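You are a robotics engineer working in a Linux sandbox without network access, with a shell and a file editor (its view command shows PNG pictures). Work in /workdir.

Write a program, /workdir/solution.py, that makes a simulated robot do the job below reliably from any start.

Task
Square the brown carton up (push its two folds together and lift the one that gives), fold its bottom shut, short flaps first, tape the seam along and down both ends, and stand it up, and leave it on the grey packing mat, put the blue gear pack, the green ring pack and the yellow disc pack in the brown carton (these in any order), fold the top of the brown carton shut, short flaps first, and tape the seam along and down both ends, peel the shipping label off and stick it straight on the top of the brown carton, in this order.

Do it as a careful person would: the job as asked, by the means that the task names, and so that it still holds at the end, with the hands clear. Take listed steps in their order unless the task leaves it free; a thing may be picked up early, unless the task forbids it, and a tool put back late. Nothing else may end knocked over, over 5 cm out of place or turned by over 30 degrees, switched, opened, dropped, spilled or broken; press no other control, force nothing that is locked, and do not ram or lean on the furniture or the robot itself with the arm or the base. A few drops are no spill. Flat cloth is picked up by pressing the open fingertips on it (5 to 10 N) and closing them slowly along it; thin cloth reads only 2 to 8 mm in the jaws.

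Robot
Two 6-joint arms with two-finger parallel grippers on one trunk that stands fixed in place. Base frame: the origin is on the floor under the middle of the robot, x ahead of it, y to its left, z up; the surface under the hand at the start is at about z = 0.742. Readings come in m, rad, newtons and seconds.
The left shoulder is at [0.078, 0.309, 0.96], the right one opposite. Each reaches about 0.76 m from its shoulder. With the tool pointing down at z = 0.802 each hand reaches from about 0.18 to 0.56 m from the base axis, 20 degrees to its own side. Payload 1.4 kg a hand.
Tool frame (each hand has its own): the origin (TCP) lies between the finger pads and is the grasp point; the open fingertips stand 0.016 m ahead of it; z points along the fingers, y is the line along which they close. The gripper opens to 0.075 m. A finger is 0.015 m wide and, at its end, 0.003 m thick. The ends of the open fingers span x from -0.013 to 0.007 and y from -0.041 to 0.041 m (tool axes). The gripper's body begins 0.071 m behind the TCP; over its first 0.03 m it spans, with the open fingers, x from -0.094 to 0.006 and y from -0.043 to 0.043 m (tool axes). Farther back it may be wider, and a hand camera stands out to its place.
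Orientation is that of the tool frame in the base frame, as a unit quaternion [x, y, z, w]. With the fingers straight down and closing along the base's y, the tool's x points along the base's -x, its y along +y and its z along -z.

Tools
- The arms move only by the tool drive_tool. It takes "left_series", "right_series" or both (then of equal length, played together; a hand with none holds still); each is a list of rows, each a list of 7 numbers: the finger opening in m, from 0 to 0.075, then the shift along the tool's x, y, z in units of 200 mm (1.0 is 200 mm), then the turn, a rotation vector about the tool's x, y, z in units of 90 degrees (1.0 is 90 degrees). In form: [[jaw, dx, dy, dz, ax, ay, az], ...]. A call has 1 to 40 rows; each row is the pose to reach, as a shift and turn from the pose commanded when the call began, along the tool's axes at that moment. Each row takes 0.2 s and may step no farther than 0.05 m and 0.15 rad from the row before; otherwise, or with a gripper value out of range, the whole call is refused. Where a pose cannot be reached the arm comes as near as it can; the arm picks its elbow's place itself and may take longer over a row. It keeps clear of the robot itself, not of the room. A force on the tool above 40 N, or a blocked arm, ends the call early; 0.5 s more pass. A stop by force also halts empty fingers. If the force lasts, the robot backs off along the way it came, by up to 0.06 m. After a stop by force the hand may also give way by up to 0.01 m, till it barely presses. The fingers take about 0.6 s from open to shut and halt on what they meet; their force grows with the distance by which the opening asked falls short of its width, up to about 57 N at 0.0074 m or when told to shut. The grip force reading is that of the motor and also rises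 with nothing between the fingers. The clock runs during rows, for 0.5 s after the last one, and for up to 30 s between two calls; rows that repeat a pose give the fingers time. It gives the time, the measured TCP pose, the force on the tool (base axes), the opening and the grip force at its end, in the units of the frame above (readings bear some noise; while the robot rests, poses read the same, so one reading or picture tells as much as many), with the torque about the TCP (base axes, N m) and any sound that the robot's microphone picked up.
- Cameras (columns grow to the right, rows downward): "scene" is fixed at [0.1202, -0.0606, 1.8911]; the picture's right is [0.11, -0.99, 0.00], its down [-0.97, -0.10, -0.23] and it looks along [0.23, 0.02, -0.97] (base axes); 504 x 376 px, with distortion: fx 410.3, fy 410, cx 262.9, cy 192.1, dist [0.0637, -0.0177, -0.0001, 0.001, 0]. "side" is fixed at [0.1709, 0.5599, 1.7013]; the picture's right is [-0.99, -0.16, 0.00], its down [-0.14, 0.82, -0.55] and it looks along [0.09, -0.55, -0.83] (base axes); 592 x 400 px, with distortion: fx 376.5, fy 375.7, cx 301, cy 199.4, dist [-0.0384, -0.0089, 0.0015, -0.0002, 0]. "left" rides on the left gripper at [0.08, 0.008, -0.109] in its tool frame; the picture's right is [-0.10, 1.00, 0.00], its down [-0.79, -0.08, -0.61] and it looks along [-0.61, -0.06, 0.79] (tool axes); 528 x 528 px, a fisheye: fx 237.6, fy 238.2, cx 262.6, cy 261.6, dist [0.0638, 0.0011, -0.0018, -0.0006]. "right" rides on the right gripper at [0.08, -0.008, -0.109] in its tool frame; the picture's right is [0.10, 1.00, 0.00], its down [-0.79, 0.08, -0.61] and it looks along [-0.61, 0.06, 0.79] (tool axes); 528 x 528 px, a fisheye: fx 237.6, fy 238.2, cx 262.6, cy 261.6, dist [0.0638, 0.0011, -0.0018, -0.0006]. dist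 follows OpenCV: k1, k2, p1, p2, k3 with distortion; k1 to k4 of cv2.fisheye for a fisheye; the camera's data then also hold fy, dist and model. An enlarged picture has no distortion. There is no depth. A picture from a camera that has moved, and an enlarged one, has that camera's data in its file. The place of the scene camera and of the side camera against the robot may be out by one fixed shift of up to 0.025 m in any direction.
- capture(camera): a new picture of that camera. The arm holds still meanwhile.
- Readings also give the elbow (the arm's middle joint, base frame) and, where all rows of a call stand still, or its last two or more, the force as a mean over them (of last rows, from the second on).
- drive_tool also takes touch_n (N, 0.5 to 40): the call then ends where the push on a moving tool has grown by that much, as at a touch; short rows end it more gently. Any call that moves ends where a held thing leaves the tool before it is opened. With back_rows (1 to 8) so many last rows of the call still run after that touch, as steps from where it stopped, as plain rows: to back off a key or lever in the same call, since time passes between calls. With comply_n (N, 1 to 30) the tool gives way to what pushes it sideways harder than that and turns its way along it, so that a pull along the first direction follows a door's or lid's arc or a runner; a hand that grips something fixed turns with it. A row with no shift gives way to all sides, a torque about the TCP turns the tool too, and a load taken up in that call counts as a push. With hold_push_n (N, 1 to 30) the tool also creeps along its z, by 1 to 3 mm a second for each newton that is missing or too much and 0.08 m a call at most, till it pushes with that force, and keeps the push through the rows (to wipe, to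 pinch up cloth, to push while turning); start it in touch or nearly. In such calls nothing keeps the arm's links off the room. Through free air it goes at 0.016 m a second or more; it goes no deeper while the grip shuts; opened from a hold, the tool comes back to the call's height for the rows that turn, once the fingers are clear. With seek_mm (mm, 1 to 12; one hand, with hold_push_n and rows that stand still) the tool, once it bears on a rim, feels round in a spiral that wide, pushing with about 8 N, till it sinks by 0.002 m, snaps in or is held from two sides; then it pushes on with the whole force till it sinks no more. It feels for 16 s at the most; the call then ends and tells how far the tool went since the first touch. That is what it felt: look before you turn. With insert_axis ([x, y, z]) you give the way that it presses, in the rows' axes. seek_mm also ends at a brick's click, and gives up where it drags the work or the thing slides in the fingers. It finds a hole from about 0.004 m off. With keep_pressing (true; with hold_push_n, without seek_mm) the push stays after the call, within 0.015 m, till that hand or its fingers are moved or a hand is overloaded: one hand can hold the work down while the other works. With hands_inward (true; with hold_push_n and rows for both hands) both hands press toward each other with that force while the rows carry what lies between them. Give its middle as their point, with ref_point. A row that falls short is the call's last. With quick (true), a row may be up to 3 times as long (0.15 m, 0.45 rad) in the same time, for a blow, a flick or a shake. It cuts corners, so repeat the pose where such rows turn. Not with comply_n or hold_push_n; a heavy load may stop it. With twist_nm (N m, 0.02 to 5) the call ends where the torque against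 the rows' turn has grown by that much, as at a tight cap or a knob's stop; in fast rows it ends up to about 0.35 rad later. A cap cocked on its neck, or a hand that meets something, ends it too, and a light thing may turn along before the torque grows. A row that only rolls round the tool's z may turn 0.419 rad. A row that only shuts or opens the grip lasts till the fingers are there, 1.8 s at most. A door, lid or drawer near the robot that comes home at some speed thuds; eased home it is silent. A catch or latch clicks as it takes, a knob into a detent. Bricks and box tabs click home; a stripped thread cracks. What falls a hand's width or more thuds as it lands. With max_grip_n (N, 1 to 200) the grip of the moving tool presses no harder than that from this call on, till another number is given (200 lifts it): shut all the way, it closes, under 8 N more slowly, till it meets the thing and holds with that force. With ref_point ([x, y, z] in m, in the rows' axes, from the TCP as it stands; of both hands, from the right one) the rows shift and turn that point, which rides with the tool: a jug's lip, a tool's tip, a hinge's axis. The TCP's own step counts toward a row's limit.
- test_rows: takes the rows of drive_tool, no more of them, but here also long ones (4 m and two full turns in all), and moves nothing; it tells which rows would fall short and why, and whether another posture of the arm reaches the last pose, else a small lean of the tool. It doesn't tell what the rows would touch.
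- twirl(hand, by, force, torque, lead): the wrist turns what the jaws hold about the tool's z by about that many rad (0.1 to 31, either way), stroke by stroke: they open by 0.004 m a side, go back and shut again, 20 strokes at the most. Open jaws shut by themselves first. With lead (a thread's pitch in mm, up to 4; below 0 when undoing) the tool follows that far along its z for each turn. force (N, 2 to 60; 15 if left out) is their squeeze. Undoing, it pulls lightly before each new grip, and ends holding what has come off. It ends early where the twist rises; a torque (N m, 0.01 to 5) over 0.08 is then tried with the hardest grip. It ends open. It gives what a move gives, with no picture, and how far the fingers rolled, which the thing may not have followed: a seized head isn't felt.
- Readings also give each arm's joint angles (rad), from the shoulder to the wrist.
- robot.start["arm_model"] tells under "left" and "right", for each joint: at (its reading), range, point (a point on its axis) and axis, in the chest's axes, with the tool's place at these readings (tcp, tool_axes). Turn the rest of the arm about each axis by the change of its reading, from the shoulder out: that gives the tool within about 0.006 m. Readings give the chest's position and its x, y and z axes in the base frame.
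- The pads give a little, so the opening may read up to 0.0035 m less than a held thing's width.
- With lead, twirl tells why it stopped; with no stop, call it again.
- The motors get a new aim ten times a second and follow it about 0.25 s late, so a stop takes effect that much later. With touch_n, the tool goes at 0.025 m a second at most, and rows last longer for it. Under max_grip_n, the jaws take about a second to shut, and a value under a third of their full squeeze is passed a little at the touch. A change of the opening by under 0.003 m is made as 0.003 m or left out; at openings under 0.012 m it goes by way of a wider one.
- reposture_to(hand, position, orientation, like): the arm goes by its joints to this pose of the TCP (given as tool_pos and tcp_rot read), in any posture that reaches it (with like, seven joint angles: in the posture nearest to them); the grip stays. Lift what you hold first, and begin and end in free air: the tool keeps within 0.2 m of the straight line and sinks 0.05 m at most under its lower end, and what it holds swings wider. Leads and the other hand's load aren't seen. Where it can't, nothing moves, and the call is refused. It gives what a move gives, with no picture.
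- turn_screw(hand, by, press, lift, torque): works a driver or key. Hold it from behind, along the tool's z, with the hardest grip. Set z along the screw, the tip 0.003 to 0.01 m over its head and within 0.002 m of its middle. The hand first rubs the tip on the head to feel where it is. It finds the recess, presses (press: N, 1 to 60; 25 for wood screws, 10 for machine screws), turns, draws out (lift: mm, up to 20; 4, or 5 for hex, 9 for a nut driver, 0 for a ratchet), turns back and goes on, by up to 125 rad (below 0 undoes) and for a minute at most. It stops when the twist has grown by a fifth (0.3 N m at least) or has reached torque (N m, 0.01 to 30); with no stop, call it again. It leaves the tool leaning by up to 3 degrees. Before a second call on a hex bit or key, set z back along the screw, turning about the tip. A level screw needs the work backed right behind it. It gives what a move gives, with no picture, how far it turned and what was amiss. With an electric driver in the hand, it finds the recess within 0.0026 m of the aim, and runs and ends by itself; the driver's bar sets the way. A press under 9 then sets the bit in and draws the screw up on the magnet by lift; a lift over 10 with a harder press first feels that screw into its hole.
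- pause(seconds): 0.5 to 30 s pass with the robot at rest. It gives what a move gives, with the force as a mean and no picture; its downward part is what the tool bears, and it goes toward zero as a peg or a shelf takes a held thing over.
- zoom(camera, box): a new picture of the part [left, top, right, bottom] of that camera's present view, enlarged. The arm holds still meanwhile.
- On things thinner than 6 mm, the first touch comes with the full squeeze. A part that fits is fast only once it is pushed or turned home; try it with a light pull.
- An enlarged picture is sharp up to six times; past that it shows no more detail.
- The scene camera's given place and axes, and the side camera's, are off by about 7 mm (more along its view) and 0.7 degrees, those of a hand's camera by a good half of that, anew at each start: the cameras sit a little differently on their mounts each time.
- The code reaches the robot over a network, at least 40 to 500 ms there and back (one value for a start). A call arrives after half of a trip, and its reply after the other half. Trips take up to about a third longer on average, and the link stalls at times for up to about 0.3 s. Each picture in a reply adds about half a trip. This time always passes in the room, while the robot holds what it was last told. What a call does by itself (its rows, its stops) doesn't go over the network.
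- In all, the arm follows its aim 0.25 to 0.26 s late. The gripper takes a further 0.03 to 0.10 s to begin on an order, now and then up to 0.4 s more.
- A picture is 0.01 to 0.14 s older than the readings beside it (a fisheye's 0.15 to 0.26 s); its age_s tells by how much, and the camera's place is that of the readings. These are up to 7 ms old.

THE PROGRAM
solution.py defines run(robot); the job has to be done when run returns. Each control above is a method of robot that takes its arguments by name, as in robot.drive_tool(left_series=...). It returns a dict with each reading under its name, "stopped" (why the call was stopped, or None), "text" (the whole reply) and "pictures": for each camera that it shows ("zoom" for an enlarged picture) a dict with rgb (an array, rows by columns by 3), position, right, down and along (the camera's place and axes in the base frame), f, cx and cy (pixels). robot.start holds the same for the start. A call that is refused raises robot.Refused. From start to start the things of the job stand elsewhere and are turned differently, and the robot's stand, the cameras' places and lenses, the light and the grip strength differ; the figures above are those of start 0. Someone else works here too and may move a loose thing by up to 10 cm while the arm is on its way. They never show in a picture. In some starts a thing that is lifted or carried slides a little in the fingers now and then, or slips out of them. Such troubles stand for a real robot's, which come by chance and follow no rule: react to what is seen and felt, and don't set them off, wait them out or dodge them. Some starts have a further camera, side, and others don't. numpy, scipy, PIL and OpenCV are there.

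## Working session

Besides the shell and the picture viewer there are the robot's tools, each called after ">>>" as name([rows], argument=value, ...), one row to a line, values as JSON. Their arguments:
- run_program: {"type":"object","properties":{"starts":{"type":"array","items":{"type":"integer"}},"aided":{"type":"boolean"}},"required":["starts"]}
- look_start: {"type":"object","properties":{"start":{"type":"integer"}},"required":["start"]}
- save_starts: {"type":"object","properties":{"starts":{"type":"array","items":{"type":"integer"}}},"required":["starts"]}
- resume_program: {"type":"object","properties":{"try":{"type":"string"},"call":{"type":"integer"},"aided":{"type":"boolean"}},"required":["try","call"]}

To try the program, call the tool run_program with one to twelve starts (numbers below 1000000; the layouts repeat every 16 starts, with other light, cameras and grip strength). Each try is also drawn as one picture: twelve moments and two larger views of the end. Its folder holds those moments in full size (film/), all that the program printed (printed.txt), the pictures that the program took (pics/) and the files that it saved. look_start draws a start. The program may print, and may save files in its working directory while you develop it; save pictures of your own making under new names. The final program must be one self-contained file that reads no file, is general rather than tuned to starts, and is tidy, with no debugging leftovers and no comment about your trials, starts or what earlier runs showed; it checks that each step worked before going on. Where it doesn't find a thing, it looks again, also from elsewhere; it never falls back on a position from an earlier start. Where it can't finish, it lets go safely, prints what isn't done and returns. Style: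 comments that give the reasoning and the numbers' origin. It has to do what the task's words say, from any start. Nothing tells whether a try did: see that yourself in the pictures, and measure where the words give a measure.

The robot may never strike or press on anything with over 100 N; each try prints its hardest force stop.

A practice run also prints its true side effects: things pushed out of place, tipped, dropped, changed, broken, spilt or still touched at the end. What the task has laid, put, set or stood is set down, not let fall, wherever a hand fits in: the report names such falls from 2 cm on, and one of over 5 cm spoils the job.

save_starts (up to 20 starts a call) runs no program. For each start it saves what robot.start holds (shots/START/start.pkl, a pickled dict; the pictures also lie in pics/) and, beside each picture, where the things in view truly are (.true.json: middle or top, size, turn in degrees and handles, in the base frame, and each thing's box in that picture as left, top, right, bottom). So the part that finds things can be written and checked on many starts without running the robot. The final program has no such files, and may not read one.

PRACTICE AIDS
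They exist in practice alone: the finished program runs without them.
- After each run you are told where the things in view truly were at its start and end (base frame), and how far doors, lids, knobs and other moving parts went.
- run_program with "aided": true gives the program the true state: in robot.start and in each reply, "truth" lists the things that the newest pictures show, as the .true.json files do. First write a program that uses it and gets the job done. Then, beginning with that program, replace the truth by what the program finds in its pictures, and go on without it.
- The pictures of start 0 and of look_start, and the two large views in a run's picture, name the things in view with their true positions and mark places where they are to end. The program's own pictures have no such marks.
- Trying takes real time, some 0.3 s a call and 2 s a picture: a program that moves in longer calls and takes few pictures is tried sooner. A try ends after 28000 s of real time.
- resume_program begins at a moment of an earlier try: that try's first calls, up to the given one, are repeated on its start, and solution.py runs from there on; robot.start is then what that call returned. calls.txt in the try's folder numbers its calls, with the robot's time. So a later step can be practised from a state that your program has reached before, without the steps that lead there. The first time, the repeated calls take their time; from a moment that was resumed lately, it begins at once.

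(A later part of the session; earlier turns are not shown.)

```bash
cd /workdir; cat prog/p1_arm.py prog/p2_drive.py
```

```text
# ---------------------------------------------------------------------------------------------------------
# The arms: kinematics, shape and softness
# ---------------------------------------------------------------------------------------------------------
MIRROR = {"left": -1, "right": 1}
# Link sizes and joint ranges are those of robot.start["arm_model"], without its idle third joint.
ARM_BASE = {"left": vec(0.06, 0.3, 0.96), "right": vec(0.06, -0.3, 0.96)}
UPPER_ARM, FOREARM, WRIST_DROP = vec(0, 0, 0.264), vec(0.245, 0, 0.06), 0.074
SHOULDER_OUT, WRIST_TO_TCP = 0.02, vec(0.044, 0, 0.1663)
JOINT_LOW = vec(-2.583, -1.536, 0.035, -1.536, 0.035, -2.059)
JOINT_HIGH = vec(3.019, 2.059, 3.054, 1.536, 3.107, 2.059)
DOWN = np.diag([-1.0, 1.0, -1.0])
OPEN = 0.075
TIP = vec(0, 0, 0.016)

# Identified from the lag of the joint readings behind their commands: stiffness (N m/rad), the dead band
# that friction leaves (rad), and how that band widens with the joint's load (rad/N m).
STIFFNESS = vec(80, 80, 80, 10, 10, 10)
DEAD_BAND = vec(0.0068, 0.009, 0.003, 0.020, 0.0185, 0.015)
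DEAD_BAND_PER_LOAD = vec(0, 0.002, 0.0033, 0.004, 0, 0)
DROOP = vec(0, 0.0003, 0.0008, 0, 0, 0)
# Identified from hand pictures of the mat: play (rad) and give (rad/N m) between motor and link.
PLAY = np.radians([0.17, 0.09, 0.04, 0.07, 0.16, 0.15])
GIVE = np.radians([0.05, 0.05, 0.03, 0.45, 0.65, 0.7])
# What differs from one day to the next, and by about how much: six joint offsets, the shift and turn of the
# arm's base, and the shift and turn of the camera on its mount.
ERROR_MEAN = np.r_[np.zeros(9), 0, np.radians(-0.9), 0, np.zeros(6)]
ERROR_SD = np.r_[np.radians([0.5, 0.6, 0.6, 3, 2.5, 2.5]), 0.025, 0.025, 0.008, np.radians([0.25, 0.5, 1.5]),
                 np.full(3, 0.0045), np.radians([0.5] * 3)]


def attitude(azimuth, tilt, roll=0):
    """Tool axes: from straight down the fingers tilt toward the azimuth. At roll 0 the camera is below."""
    return turn(Z, azimuth) @ turn(Y, -np.asarray(tilt)) @ turn(Z, roll) @ DOWN


def holding(p, R, point=TIP):
    """The tool pose with axes R that brings the tool's point to p."""
    return pose(p - (R @ np.asarray(point)[..., None])[..., 0], R)


def chain(name, q):
    """Tool pose, and each joint's axis and a point on it."""
    s, q = MIRROR[name], np.asarray(q)
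    yaw = spin(Z, s * q[..., 0])
    forearm = yaw @ spin(Y, q[..., 1] + q[..., 2] - math.pi / 2)
    wrist = forearm @ spin(Y, q[..., 3] - math.pi / 2)
    R = wrist @ spin(X, -s * (q[..., 4] - math.pi / 2)) @ spin(Z, -s * q[..., 5]) @ DOWN
    shoulder = ARM_BASE[name] + yaw[..., 0] * SHOULDER_OUT
    elbow = shoulder + yaw @ spin(Y, q[..., 1]) @ UPPER_ARM
    upper_wrist = elbow + forearm @ FOREARM
    lower_wrist = upper_wrist - wrist[..., 2] * WRIST_DROP
    across = yaw[..., 1]
    joint_axes = np.stack([s * yaw[..., 2], across, across, across, -s * wrist[..., 0], s * R[..., 2]], -2)
    pivots = np.stack([0 * shoulder + ARM_BASE[name], shoulder, elbow, upper_wrist, lower_wrist, lower_wrist], -2)
    return pose(lower_wrist + R @ WRIST_TO_TCP, R), joint_axes, pivots


def solve(name, T):
    """Elbow-up joint angles for a tool pose, and how far the arm is from being stretched out (about rad)."""
    s = MIRROR[name]
    w = place(T) - axes(T) @ WRIST_TO_TCP - ARM_BASE[name]
    yaw = np.arctan2(w[..., 1], w[..., 0])
    M = spin(Z, -yaw) @ axes(T) @ DOWN
    pitch = np.arctan2(M[..., 0, 2], M[..., 2, 2])
    out = norm(w[..., :2]) - SHOULDER_OUT + WRIST_DROP * np.sin(pitch)
    up = w[..., 2] + WRIST_DROP * np.cos(pitch)
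    a, b, c = norm(UPPER_ARM), norm(FOREARM), np.hypot(out, up)
    bend = np.arccos(np.clip((c * c - a * a - b * b) / (2 * a * b), -1, 1))
    shoulder = np.arctan2(out, up) - np.arctan2(b * np.sin(bend), a + b * np.cos(bend))
    elbow = bend + math.atan2(FOREARM[2], FOREARM[0])
    q = [s * yaw, shoulder, elbow, wrap(pitch - shoulder - elbow + math.pi, 2 * math.pi),
         math.pi / 2 + s * np.arcsin(np.clip(M[..., 1, 2], -1, 1)), -s * np.arctan2(M[..., 1, 0], M[..., 1, 1])]
    return np.stack(q, -1), (a + b - c) * 10


def beads(start, end, count, radius):
    """A row of spheres (x, y, z, radius)."""
    return np.c_[np.linspace(start, end, count), np.full(count, radius)]


def camera_place(name):
    return vec(0.08, -MIRROR[name] * 0.008, -0.109)


def hand_spheres(name, gap):
    """The hand in its tool frame, measured in pictures: two tapering fingers, their carriages, the rail, the
    motor and the camera on its stalk."""
    finger = np.vstack([beads((0.005, 0.002, 0.006), (0.007, 0.002, -0.05), 5, 0.002),
                        beads((-0.015, 0.002, 0.004), (-0.09, 0.002, -0.05), 6, 0.002),
                        beads((0.004, 0.006, 0.003), (0.006, 0.033, -0.05), 5, 0.002),
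                        beads((-0.015, 0.006, 0.003), (-0.06, 0.033, -0.05), 5, 0.002),
                        beads((0.004, 0.002, 0.014), (-0.006, 0.002, 0.014), 2, 0.002),
                        beads((0, 0.026, -0.062), (-0.092, 0.026, -0.062), 5, 0.012)]) + vec(0, gap / 2, 0, 0)
    rail = [beads((-0.002, y, -0.08), (-0.086, y, -0.08), 4, 0.012) for y in (-0.033, 0, 0.033)]
    return np.vstack([finger, finger * vec(1, -1, 1, 1), *rail,
                      beads((-0.044, 0, -0.115), (-0.044, 0, -0.175), 3, 0.033),
                      beads((0, 0, -0.12), (0.06, 0, -0.115), 4, 0.009), np.r_[camera_place(name), 0.018]])


HAND_SPHERES = len(hand_spheres("left", 0))


def leading(R, direction):
    """The corner of the shut fingertips that lies foremost in a direction, in the tool's frame."""
    corners = np.array([(x, y, TIP[2]) for x in (-0.008, 0.005) for y in (-0.003, 0.003)])
    return corners[np.argmax((np.asarray(direction)[..., None, :] @ R @ corners.T)[..., 0, :], -1)]


def rise_of(R, points):
    """How far points of the tool lie above the lowest corner of its shut fingertips."""
    return (R @ (points - leading(R, -Z))[..., None])[..., 2, 0]


def carry_spheres(T, spheres):
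    centres = carry(T, spheres[:, :3])
    return np.concatenate([centres, np.broadcast_to(spheres[:, 3:], centres.shape[:-1] + (1,))], -1)


class Arm:
    """One arm: what it reads, what it was told, and the model that links both to where the hand truly is."""

    def __init__(self, name):
        self.name = name
        self.error, self.error_cov = ERROR_MEAN, np.diag(ERROR_SD ** 2)
        self.reading = self.q = self.gap = self.force = None
        self.command = None                     # the pose that the robot was last told, as it reads poses
        self.aim = None                         # the true pose that was meant by it
        self.in_step = False                    # False after a stop, when the command is only roughly known
        self.jaw = OPEN
        self.tints = []                         # the colour cast of its camera, picture by picture
        self.lean = np.zeros(6)                 # -1..1: on which side of its dead band each joint trails
        self.push, self.point = np.zeros(3), TIP    # the force that the tool is to exert, and where
        self.release()

    def take_load(self, mass, centre, spheres):
        self.mass, self.mass_centre, self.load_spheres = mass, centre, spheres

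    def release(self):
        self.take_load(0, TIP, np.zeros((0, 4)))

    def base(self, error=None):
        error = self.error if error is None else error
        return nudged(pose(ARM_BASE[self.name]), error[6:12]) @ pose(-ARM_BASE[self.name])

    def set_error(self, error):
        """With a new model, the standing command means another pose."""
        meant = self.joints(self.aim)[0] - self.error[:6]
        self.error, self.aim = error, self.pose_at(meant, error)

    def torques(self, q, push):
        """Joint torques from the arm's own weight (link masses estimated), and from the load and the push."""
        T, joint_axes, pivots = chain(self.name, q)

        def of(point, force, joints=6):
            return (np.cross(point - pivots, force) * joint_axes).sum(1) * (np.arange(6) < joints)

        links = [((pivots[j] + pivots[j + 1]) / 2, mass, j + 1) for j, mass in ((1, 1.2), (2, 0.9), (3, 0.45))]
        links += [(pivots[4], 0.35, 5), (carry(T, (-0.035, 0, -0.1)), 0.75, 6)]
        own = sum(of(centre, -9.81 * mass * Z, joints) for centre, mass, joints in links)
        return own, of(carry(T, self.mass_centre), -9.81 * self.mass * Z) + of(carry(T, self.point), -push)

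    def link_angles(self):
        """The links' angles by the readings, but for the joint offsets."""
        return self.q - PLAY * self.lean + GIVE * sum(self.torques(self.q, self.push))

    def pose_at(self, link_angles, error):
        return self.base(error) @ chain(self.name, link_angles + error[:6])[0]

    @property
    def pose(self):
        return self.pose_at(self.link_angles(), self.error)

    def where(self):
        return carry(self.pose, self.point)

    def joints(self, T):
        """True joint angles for true tool poses, and the room (rad) that is left to the nearest limit."""
        q, slack = solve(self.name, inverse(self.base()) @ T)
        read = q - self.error[:6]
        return q, np.minimum(np.minimum(read - JOINT_LOW, JOINT_HIGH - read).min(-1), slack)

    def tool(self, q):
        return self.base() @ chain(self.name, q)[0]

    def spheres(self, q, gap=None):
        """The arm, the hand and its load as spheres, for true joint angles."""
        T, joint_axes, pivots = chain(self.name, q)
        shoulder, elbow, upper, lower = (pivots[..., j, :] for j in (1, 2, 3, 4))
        out = -MIRROR[self.name] * joint_axes[..., 4, :]
        along = unit(upper - elbow)
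        raised = elbow + 0.058 * unit(np.cross(along, joint_axes[..., 1, :])) + 0.014 * along
        rows = [(lower + out * 0.04, lower + out * 0.075, 2, 0.034), (upper, upper + out * 0.06, 2, 0.036),
                (raised, upper, 6, 0.036), ((shoulder + elbow) / 2, elbow, 3, 0.045)]
        links = np.stack([np.concatenate([a + (b - a) * u, 0 * a[..., :1] + radius], -1)
                          for a, b, count, radius in rows for u in np.linspace(0, 1, count)], -2)
        hand = np.vstack([hand_spheres(self.name, self.jaw if gap is None else gap), self.load_spheres])
        spheres = np.concatenate([carry_spheres(T, hand), links], -2)
        spheres[..., :3] = spheres[..., :3] @ axes(self.base()).T + place(self.base())
        return spheres

    def body(self):
        return self.spheres(self.joints(self.aim)[0])

    def command_for(self, q, push, before):
        """The command that brings the links to q with the tool exerting `push`: it leads the joints by their
        dead band, on the side toward which they go, and by their load over their stiffness."""
        self.lean = np.clip(self.lean + (q - before) / 0.002, -1, 1)
        own, load = self.torques(q, push)
        motor = q - self.error[:6] + PLAY * self.lean - GIVE * (own + load)
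        band = DEAD_BAND + DEAD_BAND_PER_LOAD * np.abs(own + load)
        told = np.clip(motor + band * self.lean - DROOP * own - load / STIFFNESS, JOINT_LOW + 0.01, JOINT_HIGH - 0.01)
        told[2] = max(told[2], 0.3)     # short of the stretched arm, which the robot calls out of reach
        return chain(self.name, told)[0]


# ---------------------------------------------------------------------------------------------------------
# Keeping clear. Obstacles are boxes (pose, half sizes), by name.
# ---------------------------------------------------------------------------------------------------------
def box_gaps(spheres, box):
    frame, half = box
    outside = np.abs((spheres[..., :3] - place(frame)) @ axes(frame)) - half
    return norm(np.maximum(outside, 0)) + np.minimum(outside.max(-1), 0) - spheres[..., 3]


def sphere_gap(spheres, others):
    """Least gap between each set of spheres of a stack and one other set."""
    a, b = spheres[..., :3], others[:, :3]
    squares = (a * a).sum(-1)[..., None] + (b * b).sum(-1) - 2 * a @ b.T
    return (np.sqrt(np.maximum(squares, 0)) - spheres[..., 3:] - others[:, 3]).min((-1, -2))


def gaps(spheres, boxes, other_arm):
    """Least gap to each box and, last, to the other arm."""
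    return np.stack([box_gaps(spheres, box).min(-1) for box in boxes] + [sphere_gap(spheres, other_arm)], -1)


def plan_path(arm, goal, boxes, other_arm, margin):
    """A joint path to `goal` by two trees that grow toward each other (RRT-connect), then cut short. It
    keeps the margin from everything that its two ends keep it from."""
    start = arm.joints(arm.aim)[0]
    rng = np.random.default_rng(0)
    weight = vec(0.5, 0.45, 0.35, 0.25, 0.2, 0.12)      # about how far the hand moves per rad of each joint
    at_ends = gaps(arm.spheres(np.array([start, goal])), boxes, other_arm)

    def free(a, b):
        q = np.linspace(a, b, int(norm((b - a) * weight) / 0.012) + 2)
        # Near an end that lies closer to something, the margin shrinks to what that end has.
        eased = [gap - 0.003 + 0.15 * norm((q - end) * weight)[:, None] for gap, end in zip(at_ends, (start, goal))]
        return (gaps(arm.spheres(q), boxes, other_arm) >= np.minimum(margin, np.minimum(*eased))).all()

    def branch(tree, node):
        return branch(tree, node[1]) + [node[0]] if node else []

    if free(start, goal):
        return [start, goal]
    low = np.maximum(np.minimum(start, goal) - 0.7, JOINT_LOW + arm.error[:6] + vec(0, 0, 0.4, 0.1, 0.1, 0.1))
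    high = np.minimum(np.maximum(start, goal) + 0.7, JOINT_HIGH + arm.error[:6] - 0.1)
    trees = [[(start, None)], [(goal, None)]]
    for count in range(3000):
        tree, facing = trees[count % 2], trees[1 - count % 2]
        target = rng.uniform(low, high)
        near = min(tree, key=lambda node: norm((node[0] - target) * weight))
        new = near[0] + (target - near[0]) * min(1, rng.uniform(0.03, 0.25) / norm((target - near[0]) * weight))
        if free(near[0], new):
            tree.append((new, near))
            meet = min(facing, key=lambda node: norm((node[0] - new) * weight))
            if free(new, meet[0]):
                path = (branch(tree, tree[-1]) + branch(facing, meet)[::-1])[::1 - 2 * (count % 2)]
                break
    else:
        raise Mishap(f"the {arm.name} hand finds no free way")
    for _ in range(25):
        i, j = np.sort(rng.integers(0, len(path) - 1, 2))
        a, b = (path[k] + (path[k + 1] - path[k]) * rng.random() for k in (i, j))
        if i < j and free(a, b):
            path = path[:i + 1] + [a, b] + path[j + 1:]
    return path


# ---------------------------------------------------------------------------------------------------------
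# Driving the arms
# ---------------------------------------------------------------------------------------------------------
FAR_AWAY = np.array([[9.0, 0, 0, 0]])       # stands for the other arm where that will have made room


def only(good, ways):
    """Puts the ways that aren't good out of reach, so that no plan takes them."""
    return shifted(ways, ~good[:, None, None] * Z * 9)


class Rig:
    """Both arms and the room round them."""

    def __init__(self, robot):
        self.robot = robot
        self.left, self.right = self.arms = Arm("left"), Arm("right")
        self.heard, self.mat, self.rng = [], None, np.random.default_rng(0)
        self.things = []                        # those that rest on the table and have been found
        # The robot's own crossbar and mast, measured in pictures; the rest is added as it is seen.
        self.boxes = {"crossbar": (pose((0.025, 0, 0.828)), vec(0.14, 0.43, 0.034)),
                      "mast": (pose((-0.06, 0, 1.2)), vec(0.045, 0.045, 0.4)),
                      "table": (pose((0.7, 0, MAT_Z - 0.1)), vec(0.6, 1.2, 0.1))}
        self.read(robot.start)
        self.lose_step(self.arms)

    def other(self, arm):
        return self.right if arm is self.left else self.left

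    def read(self, reply):
        for arm in self.arms:
            if arm.name + "_tool_pos" in reply:
                arm.reading = pose(reply[arm.name + "_tool_pos"],
                                   Rotation.from_quat(reply[arm.name + "_tcp_rot"]).as_matrix())
                arm.q = solve(arm.name, arm.reading)[0]     # finer than the rounded joint readings
                arm.gap, arm.force = reply[arm.name + "_finger_gap"], vec(*reply[arm.name + "_ft_force"])
        self.heard += [line for line in reply.get("text", "").splitlines() if line.startswith("heard")]
        return reply

    def lose_step(self, arms):
        """After a stop the robot commands about the pose where the hand stands."""
        for arm in arms:
            arm.push, arm.lean, arm.in_step = np.zeros(3), np.zeros(6), False
            arm.command, arm.aim = arm.reading, arm.pose

    def regain_step(self, arm):
        """Rows are relative to the last command; naming a pose outright makes that known exactly again."""
        T = arm.reading
        try:
            self.read(self.robot.reposture_to(hand=arm.name, position=place(T).tolist(),
                                              orientation=Rotation.from_matrix(axes(T)).as_quat().tolist()))
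        except self.robot.Refused:
            return
        arm.command, arm.aim, arm.in_step = T, arm.pose, True

    def move(self, ways, pushes=None, step=0.03, rest=0, least=1, **options):
        """Leads each arm of `ways` through its true poses, with equally many for both. `pushes` are the forces
        that the tools exert there (or, given once, at the end). A row covers `step` at most, each stretch has
        `least` rows or more, and `rest` more rows stand still at the end."""
        ways = {arm: list(np.reshape(way, (-1, 4, 4))) for arm, way in ways.items()}
        count = max(map(len, ways.values()))
        forces, commands = {}, {arm: [] for arm in ways}
        for arm in ways:
            push = np.asarray((pushes or {}).get(arm, arm.push), float)
            forces[arm] = push if push.ndim == 2 else np.linspace(arm.push, push, count + 1)[1:]
        for i in range(count):
            twists = [twist_between(arm.aim, way[i]) for arm, way in ways.items()]
            rows = max(least, *(math.ceil(max(norm(t[:3]) / step, norm(t[3:]) / 0.12) - 1e-6) for t in twists))
            for arm, way in ways.items():
                before = arm.joints(arm.aim)[0]
                for share in np.arange(1, rows + 1) / rows:
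                    q = arm.joints(blend(arm.aim, way[i], share))[0]
                    commands[arm].append(arm.command_for(q, arm.push + (forces[arm][i] - arm.push) * share, before))
                    before = q
                arm.aim, arm.push = way[i], forces[arm][i]
        self.send(commands, rest, options)

    def send(self, commands, rest, options):
        """Cuts the commands into rows that the robot takes (0.05 m, 0.15 rad, 40 a call) and plays them."""
        rows = {arm: [arm.command] for arm in commands}
        for poses in zip(*commands.values()):
            twists = [twist_between(rows[arm][-1], T) for arm, T in zip(commands, poses)]
            count = max(1, *(math.ceil(max(norm(t[:3]) / 0.048, norm(t[3:]) / 0.145)) for t in twists))
            for arm, twist in zip(commands, twists):
                rows[arm] += [nudged(rows[arm][-1], twist * k / count) for k in range(1, count + 1)]
        rows = {arm: poses[1:] + poses[-1:] * rest for arm, poses in rows.items()}
        for first in range(0, max(map(len, rows.values())), 40):
            series = {}
            for arm, poses in rows.items():
                steps = inverse(arm.command) @ np.array(poses[first:first + 40])
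                series[arm.name + "_series"] = np.c_[np.full(len(steps), arm.jaw), place(steps) / 0.2,
                                                     to_rotvec(axes(steps)) / (math.pi / 2)].tolist()
                arm.command = poses[first:first + 40][-1]
            try:
                reply = self.read(self.robot.drive_tool(**series, **options))
            except self.robot.Refused as refusal:
                self.lose_step(rows)
                raise Mishap(f"a move was refused ({refusal})")
            if reply["stopped"] or "out of reach" in reply["text"]:
                self.lose_step(rows if "out of reach" in reply["text"] else self.arms)
                raise Mishap(f"a move was cut short ({reply['stopped'] or 'out of reach'})")

    def shift(self, arm, by, push=None, **options):
        self.move({arm: shifted(arm.aim, by)}, None if push is None else {arm: push}, **options)

    def set_jaw(self, arm, opening, **options):
        arm.jaw = opening
        self.move({arm: arm.aim}, rest=3, **options)

    def obstacles(self, but=()):
        """The boxes to keep clear of, without those of the things (or fixtures, by name) in `but`."""
        return ([box for name, box in self.boxes.items() if name not in but]
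                + [box for thing in self.things if thing not in but for box in thing.boxes()])

    def freedom(self, arm, tools, gap=None, touched=(), but=(), beside=None):
        """How well the arm can take each of a stack of tool poses: 1 is amply, under 0 not at all. Ample are
        0.2 rad from a joint's limit, 0.04 m from the other arm (which may be given as the spheres `beside`), and
        0.02 m from the room, less toward the fingertips. These may touch the table and `touched`."""
        q, room = arm.joints(tools)
        free, able = room / 0.2, room > 0
        spheres = arm.spheres(q[able], gap)
        behind = ((carry(tools[able], TIP)[:, None] - spheres[..., :3]) * tools[able][:, None, :3, 2]).sum(-1)
        behind[:, HAND_SPHERES:] = 1
        ample = np.clip(0.2 * behind, 0.005, 0.02)
        shares = [box_gaps(spheres, box) / ample for box in self.obstacles([*but, "table"])]
        shares += [np.where(behind < 0.02, 1, box_gaps(spheres, box) / ample)
                   for box in [*touched, self.boxes["table"]]]
        apart = sphere_gap(spheres, self.other(arm).body() if beside is None else beside)
        free[able] = np.min([free[able], np.min(shares, (0, 2)), (apart - 0.01) / 0.03], 0)
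        return np.minimum(free, 1)

    def plan(self, arm, what, make, ranges, checks, **scene):
        """Searches for a good way to do something. `make` turns columns of values from the `ranges` (least, best,
        most; without a best one, all are as good) into a stack of ways, each a few tool poses, and further stacks.
        `checks` names the poses to check, with those arguments of `freedom` in which they differ from `scene`.
        Gives the best way and what belongs to it."""
        low, best, high = np.transpose([r if len(r) == 3 else (r[0], np.mean(r), r[1]) for r in ranges])
        wished = np.array([len(r) == 3 for r in ranges])
        shares = self.rng.uniform(-1, 1, (600, len(best))) * np.linspace(0, 1, 600)[:, None] ** (0.4 * wished)

        def merit():
            return np.where(free > 0, np.sqrt(np.abs(free)), 2 * free) - (shares ** 2 * wished).sum(1) / 8

        for spread in (0.3, 0.25, 0.2, 0.15, 0.1, 0.1, 0.05):
            values = best + shares * np.where(shares < 0, best - low, high - best)
            made = make(*values.T)
            ways = made[0][:, list(checks)]
            q, room = arm.joints(ways)
            steps = twist_between(ways[:, :-1], ways[:, 1:])
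            jumps = np.abs(np.diff(q, axis=1)).max(-1) - 6 * norm(steps[..., :3]) - 1.5 * norm(steps[..., 3:])
            free = np.minimum(np.minimum(room.min(1), 0.5 - jumps.max(1, initial=0)) / 0.2, 1)
            # Reach is quick to check and bounds the merit, so only promising ways are checked against the room.
            checked = np.zeros(len(ways), bool)
            while checked.sum() < 240 and not checked[np.argsort(-merit())[:8]].all():
                some = np.argsort(np.where(checked, np.inf, -merit()))[:40]
                checked[some] = True
                for k, special in enumerate(checks.values()):
                    free[some] = np.minimum(free[some], self.freedom(arm, ways[some, k], **{**scene, **special}))
            top = np.argsort(np.where(checked, -merit(), np.inf))[:8]
            if free[top[0]] > (0.9 if spread > 0.2 else 0.5) and merit()[top[0]] > 0.75 - (0.3 - spread) * 4:
                break
            more = shares[self.rng.choice(top, 200)] + self.rng.normal(0, spread, (200, len(best)))
            shares = np.vstack([shares[top], np.clip(more, -1, 1)])
        explain(self, arm, what, ways[top[0]], free[top[0]], values[top[0]], checks, scene)  #dev
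        if free[top[0]] < 0.1:
            raise Mishap(f"the {arm.name} hand has no room to {what}")
        return [column[top[0]] for column in made]

    def park(self, arm, jaw=None):
        """Out to its own side, clear of the other arm's work."""
        s = MIRROR[arm.name]
        self.travel(arm, pose((0.27, -s * 0.47, 1.03), attitude(-s * 30, 15)), jaw)

    def travel(self, arm, goal, jaw=None, but=(), margin=0.02):
        """Takes the hand to a pose by a free way. `but` names what it need not keep clear of."""
        if not arm.in_step:
            self.regain_step(arm)
        q, room = arm.joints(goal)
        if room < 0:
            raise Mishap(f"the {arm.name} hand can't reach a pose")
        jaw = arm.jaw if jaw is None else jaw
        arm.jaw = max(arm.jaw, jaw)     # planned with the wider of the two openings
        path = plan_path(arm, q, self.obstacles(but), self.other(arm).body(), margin)
        arm.jaw, way = jaw, []
        for a, b in zip(path, path[1:]):
            way += list(arm.tool(np.linspace(a, b, int(np.abs(b - a).max() / 0.1) + 2)[1:]))
        self.move({arm: way}, {arm: np.zeros(3)}, step=0.04, rest=1)

    def settle(self, arm, T, tolerance=0.001, **options):
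        """Goes to a pose in free air and works off what the joints' friction leaves over."""
        self.move({arm: T}, rest=1, **options)
        for _ in range(3):
            miss = carry(T, arm.point) - arm.where()
            if np.abs(miss).max() < tolerance:
                break
            self.shift(arm, 0.7 * miss, rest=1)
```

```bash
cd /workdir; cat prog/p3_vision.py
```

```text
# ---------------------------------------------------------------------------------------------------------
# Pictures, and fitting shapes to them
# ---------------------------------------------------------------------------------------------------------
# Colours are told by the logarithms of red / green and green / blue, less those of the white table. These
# keep their values through shadow, exposure and colour cast. The third range is the logarithm of the brightness
# against the picture's light parts. All were measured in hand pictures.
COLOURS = {"card": ((0.11, 0.34), (0.17, 0.56), (-2.4, 9)),
           "blue": ((-0.9, -0.17), (-0.9, -0.15), (-2.4, 9)),
           "green": ((-1.0, -0.2), (0.05, 0.7), (-2.4, 9)),
           "yellow": ((-0.12, 0.3), (0.62, 2.0), (-2.4, 9)),
           "orange": ((0.32, 0.75), (0.55, 1.4), (-2.4, 9)),
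           "red": ((0.55, 1.8), (-0.15, 0.5), (-2.4, 9)),
           "dark": ((-0.2, 0.1), (-0.25, 0.15), (-9, -0.72)),
           "white": ((-0.15, 0.15), (-0.2, 0.2), (-0.5, 9))}
MAT_TINT = vec(-0.04, -0.05)


class View:
    """A picture of a hand's fisheye camera, and where that camera truly stood."""

    def __init__(self, picture, frame):
        self.lens, self.frame = picture, frame
        self.rgb = cv2.GaussianBlur(picture["rgb"].astype(np.float32), (0, 0), 0.6)
        self.log = np.log(cv2.GaussianBlur(self.rgb, (0, 0), 0.7) + 2)
        self.white, self.masks = np.zeros(2), {}
        rows, columns = np.indices(self.rgb.shape[:2])
        self.shown = (np.hypot(columns - picture["cx"], rows - picture["cy"]) < 1.16 * picture["f"]).astype(np.uint8)
        self.light = np.percentile(self.log[self.shown > 0, 1], 92)

    def project(self, points):
        p = (points - place(self.frame)) @ axes(self.frame)
        off_axis = norm(p[..., :2]) + 1e-12
        angle = np.minimum(np.arctan2(off_axis, p[..., 2]), 1.7)
        radius = angle * np.polyval([*self.lens["dist"][::-1], 1], angle ** 2)
        focal = vec(self.lens["f"], self.lens["fy"])
        return p[..., :2] * (radius / off_axis)[..., None] * focal + (self.lens["cx"], self.lens["cy"])

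    @staticmethod
    def sample(image, pixels):
        """The image's values at any array of pixels; zero outside."""
        flat = pixels.reshape(-1, 2).astype(np.float32)
        grid = np.resize(flat, (len(flat) // 1024 + 1, 1024, 2))
        values = cv2.remap(image, grid, None, cv2.INTER_LINEAR)
        return values.reshape(-1, *image.shape[2:])[:len(flat)].reshape(pixels.shape[:-1] + image.shape[2:])

    def sees(self, points):
        return self.sample(self.shown, self.project(points)) > 0

    def hide(self, spheres):
        """Blanks an arm: its spheres, and the hulls of both fingers and of the gripper's body."""
        distance = norm(spheres[:, :3] - place(self.frame))
        pixels = self.project(spheres[:, :3]).astype(np.int32)
        for first, last in ((0, 28), (28, 56), (56, 71)):
            hull = cv2.convexHull(pixels[first:last])
            if self.lens["f"] * 1.6 > np.ptp(hull, axis=0).max() or distance[first:last].max() < 0.25:
                cv2.fillConvexPoly(self.shown, hull, 0)
        for pixel, radius, away in zip(pixels, spheres[:, 3] + 0.004, distance):
            if away > 0.09:     # nearer ones are the camera and its stalk
                cv2.circle(self.shown, pixel.tolist(), int(self.lens["f"] * radius / away) + 2, 0, -1)

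    def hide_box(self, frame, half):
        """Blanks the top and the +x side of a box."""
        for face in (((1, 1, 1), (-1, 1, 1), (-1, -1, 1), (1, -1, 1)), ((1, 1, 1), (1, -1, 1), (1, -1, -1), (1, 1, -1))):
            rim = carry(frame, polygon(half * face, 0.005)[0])
            cv2.fillPoly(self.shown, [self.project(rim).astype(np.int32)], 0)

    def tint(self, log):
        return -np.diff(log, axis=-1) - self.white

    def coloured(self, log, colour):
        low, high = np.transpose(COLOURS[colour])
        values = np.concatenate([self.tint(log), log.max(-1, keepdims=True) - self.light], -1)
        # An overexposed channel is in truth brighter than it reads, so a ratio may be larger, too.
        glare = np.concatenate([log[..., :2] > math.log(246), log[..., :1] > 9], -1) * np.maximum(low, 0) * 0.6
        return ((values > low - glare) & (values < high)).all(-1)

    def shows(self, points, colour):
        """+1 where a point's pixel has the colour, -1 where it hasn't, 0 where the picture can't tell."""
        if colour not in self.masks:
            mask = self.coloured(self.log, colour).astype(np.uint8) * self.shown
            if colour in ("blue", "green", "yellow"):       # the packs' white labels count as part of them
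                mask = cv2.morphologyEx(mask, cv2.MORPH_CLOSE, np.ones((3, 3)))
                for contour in cv2.findContours(mask, cv2.RETR_EXTERNAL, cv2.CHAIN_APPROX_SIMPLE)[0]:
                    cv2.fillConvexPoly(mask, cv2.convexHull(contour), 1)
            self.masks[colour] = (2 * mask.astype(np.float32) - 1) * self.shown
        return self.sample(self.masks[colour], self.project(points))

    def edges(self, points, along, outward, reach, accept):
        """Searches across the image of each edge point, `reach` pixels either way, for the nearest strong step
        whose colours inside and outside pass `accept`. Gives pixels, normals, and which were found."""
        pixels = self.project(points)
        tangent = unit(self.project(points + 0.001 * along) - pixels)
        normal = tangent[:, ::-1] * (-1, 1)
        normal *= np.sign(((self.project(points + 0.001 * outward) - pixels) * normal).sum(1))[:, None]
        offsets = np.arange(-reach - 3, reach + 3.1, 0.5)
        line = pixels[:, None] + offsets[:, None] * normal[:, None]
        rgb = sum(self.sample(self.rgb, line + k * tangent[:, None]) for k in (-1.5, 0, 1.5)) / 3
        log, shown = np.log(rgb + 2), self.sample(self.shown, line) > 0
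        size = norm(rgb[:, 4:] - rgb[:, :-4])[:, 3:-3]
        before, here, after = size[:, :-2], size[:, 1:-1], size[:, 2:]
        contrast = here / (norm(rgb[:, 6:-6]) + 20)
        good = (here > before) & (here >= after) & (contrast > 0.04) & shown[:, :-12] & shown[:, 12:]
        good &= accept(log[:, 1:-11], log[:, 11:-1])
        score = good * np.minimum(contrast, 0.15) * np.exp(-(offsets[6:-6] / reach) ** 2)
        pick = np.arange(len(points)), score.argmax(1)
        peak = (before[pick] - after[pick]) / (before[pick] - 2 * here[pick] + after[pick] - 1e-6)
        found = offsets[6:-6][pick[1]] + 0.25 * np.clip(peak, -1, 1)
        return pixels + found[:, None] * normal, normal, good[pick]


def search(score, mean, cov, counts, rng):
    """Cross-entropy search: draws guesses, keeps the best tenth and draws again round those."""
    best, spread = np.array([mean], float), cov
    for count in counts:
        guesses = best[rng.integers(0, len(best), count)] + rng.multivariate_normal(0 * mean, spread, count)
        guesses = np.vstack([best, guesses])
        doubt = ((guesses - mean) @ np.linalg.inv(cov) * (guesses - mean)).sum(1)
        best = guesses[np.argsort(0.002 * doubt - score(guesses))[:max(count // 25, 4)]]
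        spread = 0.25 * spread + 0.3 * np.cov(best.T).reshape(cov.shape) * (len(best) > len(mean))
    return best[0]


def refine(views, frames, outline, x, mean, cov, reaches):
    """Fits the parameters x of a shape to edges, with shrinking reach (pixels). frames(x) gives the poses of its
    parts; outline(view, frames) its edge points in that view: part, place, direction and outward normal in the
    part's frame, and the test of their colours. Gives x, its covariance, and the share of points that fit."""
    prior = np.linalg.inv(cov)
    for reach in reaches:
        matches, expected, now = [], 0, frames(x)
        for view in views:
            part, local, along, outward, accept = outline(view, now)
            points = np.einsum("nij,nj->ni", axes(now)[part], local) + place(now)[part]
            along, outward = (np.einsum("nij,nj->ni", axes(now)[part], d) for d in (along, outward))
            pixels, normal, found = view.edges(points, along, outward, reach, accept)
            matches.append((view, part[found], local[found], pixels[found], normal[found]))
            expected += view.sees(points).sum()

        def misses(guess):
            T = frames(guess)
            return np.concatenate([
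                ((view.project(np.einsum("nij,nj->ni", axes(T)[part], local) + place(T)[part]) - pixels)
                 * normal).sum(1) for view, part, local, pixels, normal in matches])

        J, miss, scale = slope(misses, x), misses(x), max(0.25 * reach, 0.6)
        step = np.zeros(len(x))
        for _ in range(5):
            # Neighbouring points err alike, so each counts as if it were some times less sure.
            weight = 1 / (1 + ((miss + J @ step) / scale) ** 2) ** 2 / (1.5 * scale) ** 2
            information = J.T @ (J * weight[:, None]) + prior
            step = -np.linalg.solve(information, J.T @ (weight * miss) + prior @ (x - mean))
        x = x + step
    return x, np.linalg.inv(information), (np.abs(misses(x)) < 1.2).sum() / max(expected, 30)


def polygon(corners, spacing, closed=True):
    """Points along a line of corners, with its direction there."""
    corners = np.array(corners, float)
    points, along = [], []
    for a, b in zip(corners, np.roll(corners, -1, 0)[:len(corners) - (not closed)]):
        count = max(int(norm(b - a) / spacing), 2)
        points += list(np.linspace(a, b, count + 2)[1:-1])
        along += [unit(b - a)] * count
    return np.array(points), np.array(along)


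# ---------------------------------------------------------------------------------------------------------
# Calibration by the mat's outline and by the fingers' own outline
# ---------------------------------------------------------------------------------------------------------
MAT_Z, TABLE_Z = 0.742, 0.740
MAT_HALF = vec(0.16, 0.215, 0.001)      # measured in pictures
MAT_POINTS, MAT_ALONG = polygon([MAT_HALF * (i, j, 0) for i, j in ((1, 1), (-1, 1), (-1, -1), (1, -1))], 0.008)
MAT_OUTWARD = np.cross(MAT_ALONG, Z)
# What the arm's model leaves unexplained in one picture (m, rad).
PICTURE_SD = np.r_[np.full(3, 0.0007), np.radians([0.15] * 3)]


def mat_to_table(inside, outside):
    """The table is about e^0.65 times as bright as the mat, alike in all three colours."""
    step = outside - inside
    return (step.min(-1) > 0.3) & (step.max(-1) < 1.0) & (np.ptp(step, axis=-1) < 0.22)


def mat_likeness(view, mats, width):
    """For a stack of mat poses: the share of the outline that has mat just inside and table just outside."""
    inside, outside = (view.project(carry(mats, MAT_POINTS[::3] + MAT_OUTWARD[::3] * w)) for w in (-width, width))
    shown = view.sample(view.shown, inside) * view.sample(view.shown, outside)
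    return (mat_to_table(view.sample(view.log, inside), view.sample(view.log, outside)) * shown).mean(-1)


def fit_mat(view, mat, cov):
    """The twist by which the camera stood off view.frame, given its covariance; and how well the mat fits."""
    def seen_as(twist):
        return view.frame @ inverse(nudged(view.frame, twist)) @ mat

    def outline(*_):
        return np.zeros(len(MAT_POINTS), int), MAT_POINTS, MAT_ALONG, MAT_OUTWARD, mat_to_table

    none = np.zeros(6)
    doubt = np.percentile(norm(slope(lambda t: view.project(carry(seen_as(t), MAT_POINTS)), none)
                               @ np.linalg.cholesky(cov)).max(1), 75)
    guess = none
    if doubt > 2.5:     # pixels
        guess = search(lambda t: sum(mat_likeness(view, seen_as(t), w) for w in (0.005, 0.012, 0.025)),
                       none, cov, (3000, 800, 800, 800, 800), np.random.default_rng(0))
    return refine([view], lambda t: seen_as(t)[None], outline, guess, none, cov, (7, 5, 3, 2))


def learn(arm, J, cov, change, cov_after):
    """Passes what was learnt about a quantity (slope J by the arm's errors) on to these errors."""
    gain = arm.error_cov @ J.T @ np.linalg.inv(cov)
    arm.set_error(arm.error + gain @ change)
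    arm.error_cov = arm.error_cov - gain @ (cov - cov_after) @ gain.T


def given_frame(picture):
    return pose(picture["position"], np.transpose([picture["right"], picture["down"], picture["along"]]))


def camera_model(arm, picture):
    """The camera's true pose as a function of the arm's errors."""
    mount, angles = inverse(arm.reading) @ given_frame(picture), arm.link_angles()
    return lambda error: arm.pose_at(angles, error) @ nudged(mount, error[12:])


def take_view(rig, arm):
    """A picture of this hand. Where the mat shows, it corrects the camera's pose and the arm's model."""
    picture = rig.read(rig.robot.capture(camera=arm.name))["pictures"][arm.name]
    camera = camera_model(arm, picture)
    view = View(picture, camera(arm.error))
    view.fit = 0
    for each in rig.arms:
        view.hide(each.spheres(each.joints(each.pose)[0], each.gap))
    view.hide_box(*rig.boxes["crossbar"])
    if rig.mat is not None:
        J = slope(lambda error: twist_between(view.frame, camera(error)), arm.error)
        loaded = norm(arm.push) + 9.81 * arm.mass
        cov = J @ arm.error_cov @ J.T + np.diag((PICTURE_SD * (1 + loaded / 2)) ** 2)
        twist, cov_after, view.fit = fit_mat(view, rig.mat, cov)
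        if view.fit > 0.25 and twist @ np.linalg.solve(cov, twist) < 50:
            learn(arm, J, cov, twist, cov_after)
            view.frame = nudged(view.frame, twist)
            inside, outside = (view.sample(view.log, view.project(carry(rig.mat, MAT_POINTS + MAT_OUTWARD * w)))
                               for w in (-0.005, 0.005))
            good = mat_to_table(inside, outside)
            if good.sum() > 25:
                arm.tints.append(np.median(view.tint(inside[good]), 0) - MAT_TINT)
    if arm.tints:
        view.white = np.median(arm.tints, 0)
    return view


def calibrate_mount(arm, views, given_mount):
    """Ties the fingertips to the camera. The brightest value of each pixel over several pictures shows the dark
    open fingers on a light ground; their outline (tool frame) was measured in such pictures."""
    corners = [(-0.0391, 0.0378, -0.03), (-0.0078, 0.0378, 0.016), (0.0052, 0.0378, 0.016),
               (0.0052, 0.0406, 0.016), (0.0077, 0.0438, -0.0141), (0.0077, 0.0505, -0.03)]
    points, along = polygon(corners, 0.0025, closed=False)
    outward = np.where(points[:, 1:2] < 0.0379, -Y, np.where(points[:, 2:] > 0.0159, Z, Y))
    points, along, outward = (np.vstack([a, a * (1, -1, 1)]) for a in (points, along, outward))
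    view = View(dict(views[0].lens, rgb=np.max([v.lens["rgb"] for v in views], 0)), given_mount)

    def seen_as(twist):
        return given_mount @ inverse(nudged(given_mount, twist))

    def likeness(twists):
        inside, outside = (view.sample(view.log, view.project(carry(seen_as(twists), points + outward * w)))
                           for w in (-0.0012, 0.0012))
        return np.clip((outside - inside).min(-1), 0, 0.8).mean(-1)

    def outline(*_):
        return np.zeros(len(points), int), points, along, outward, lambda i, o: (o - i).min(-1) > 0.35

    mean, cov = arm.error[12:], arm.error_cov[12:, 12:]
    guess = search(likeness, mean, 2 * cov, (2000, 500, 500, 500), np.random.default_rng(0))
    twist, cov_after, fit = refine([view], lambda t: seen_as(t)[None], outline, guess, mean, cov, (5, 3, 3))
    if fit > 0.6:
        learn(arm, np.eye(18)[12:], cov, twist - mean, cov_after)


def in_sight(arm, tools, points):
    """For a stack of tool poses: the share of the points that the hand's camera shows beside its fingers."""
    p = (carry(inverse(tools), points) - camera_place(arm.name)) @ turn(Y, -37.7)
    angle = np.arctan2(norm(p[..., :2]), p[..., 2])
    down, aside = np.moveaxis(unit(p[..., :2]) * angle[..., None] * (-1, 1), -1, 0)
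    return ((angle < 1.08) & (down < np.maximum(-0.1, np.abs(aside) - 0.42))).mean(-1)


def viewpoints(rig, arm, points, distance, elevation=(35, 90), count=3000):
    """Tool poses, free and within reach, from which the camera shows most of the points; and that share."""
    rng = rig.rng
    R = attitude(rng.uniform(-180, 180, count), 90 - rng.uniform(*elevation, count), rng.uniform(-180, 180, count))
    eye = points.mean(0) - R @ (turn(Y, -10) @ Z) * rng.uniform(*distance, (count, 1))
    tools = holding(eye, R, camera_place(arm.name))
    tools = tools[arm.joints(tools)[1] > 0.2][:300]
    tools = tools[gaps(arm.spheres(arm.joints(tools)[0]), rig.obstacles(), rig.other(arm).body()).min(-1) > 0.03]
    return tools, in_sight(arm, tools, points)


def find_mat(rig):
    """First sight of the mat, from high over the middle of the right arm's reach."""
    arm = rig.right
    for y, azimuth in ((-0.25, 0), (-0.2, 30), (-0.35, -15)):
        rig.travel(arm, pose((0.33, y, 1.03), attitude(azimuth, 20)))
        view = take_view(rig, arm)

        def mats(x):    # the mat's x and y, and a turn of the camera
            moved = nudged(view.frame, np.concatenate([0 * x[..., 2:], x[..., 2:]], -1))
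            return view.frame @ inverse(moved) @ flat_pose(x[..., 0], x[..., 1], 0, MAT_Z)

        x = search(lambda x: sum(mat_likeness(view, mats(x), w) for w in (0.005, 0.012, 0.025)),
                   vec(0.48, y, 0, 0, 0), np.diag(vec(0.12, 0.14, 0.035, 0.035, 0.06) ** 2),
                   (20000, 3000, 1500, 1500, 1500, 1500), rig.rng)
        rig.mat = flat_pose(x[0], x[1], 0, MAT_Z)
        if take_view(rig, arm).fit > 0.45:
            return
        rig.mat, arm.error_cov = None, np.diag(ERROR_SD ** 2)
        arm.set_error(ERROR_MEAN)
    raise Mishap("the grey mat is not to be seen")


def calibrate(rig, arm):
    """Looks at the mat from where the arm's model is least sure, till five pictures have shown it well.
    Gives these, and the hand's mean place in them: true, and as read."""
    outline, views, places = carry(rig.mat, MAT_POINTS[::4]), [], []
    for _ in range(10):
        tools, share = viewpoints(rig, arm, outline, (0.28, 0.62), (25, 90))
        tools = tools[share >= min(0.8, 0.9 * share.max())][:25]
        angles = arm.joints(tools)[0] - arm.error[:6]
        J = slope(lambda error: twist_between(tools, arm.pose_at(angles, error)), arm.error)
        doubt = np.linalg.slogdet(J @ arm.error_cov @ J.transpose(0, 2, 1) + np.diag(PICTURE_SD ** 2))[1]
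        rig.travel(arm, tools[np.argmax(doubt - norm(angles - arm.q) if views else -norm(angles - arm.q))], OPEN)
        view = take_view(rig, arm)
        if view.fit > 0.4:
            views.append(view)
            places.append((place(arm.pose), place(arm.reading)))
        if len(views) == 5:
            calibrate_mount(arm, views, inverse(arm.reading) @ given_frame(view.lens))
            return views, np.mean(places, 0)
    raise Mishap(f"the {arm.name} camera doesn't show the mat well enough")


def get_bearings(rig):
    """Finds the mat and calibrates both arms by it. Gives the pictures that were taken on the way."""
    # Till the things are found, all the table counts as covered a hand high.
    rig.boxes["unseen"] = pose((0.7, 0, MAT_Z)), vec(0.6, 1.2, 0.09)
    rig.park(rig.left)
    find_mat(rig)
    # A leaflet on a stand leans back behind the mat; the arms keep out of that whole space.
    leaflet, half = pose((0.39, -0.09, 0.07), turn(Y, 36)), vec(0.11, 0.3, 0.2)
    rig.boxes["leaflet"] = rig.mat @ leaflet, half
    views, (true, read) = calibrate(rig, rig.right)
    # The first sight of the mat was some centimetres off, and the arm's base has taken that up. Readings of
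    # the hand's place err by only a few millimetres, so they tell how to move everything back.
    back = pose(read * (1, 1, 0), spin(Z, -rig.right.error[11])) @ pose(-true * (1, 1, 0))
    rig.mat = back @ rig.mat
    rig.boxes["leaflet"] = rig.mat @ leaflet, half
    origin, error = pose(ARM_BASE["right"]), rig.right.error.copy()
    error[6:12] = twist_between(origin, back @ rig.right.base() @ origin)
    rig.right.set_error(error)
    for view in views:
        view.frame = back @ view.frame
    rig.park(rig.right)
    return views + calibrate(rig, rig.left)[0]
```

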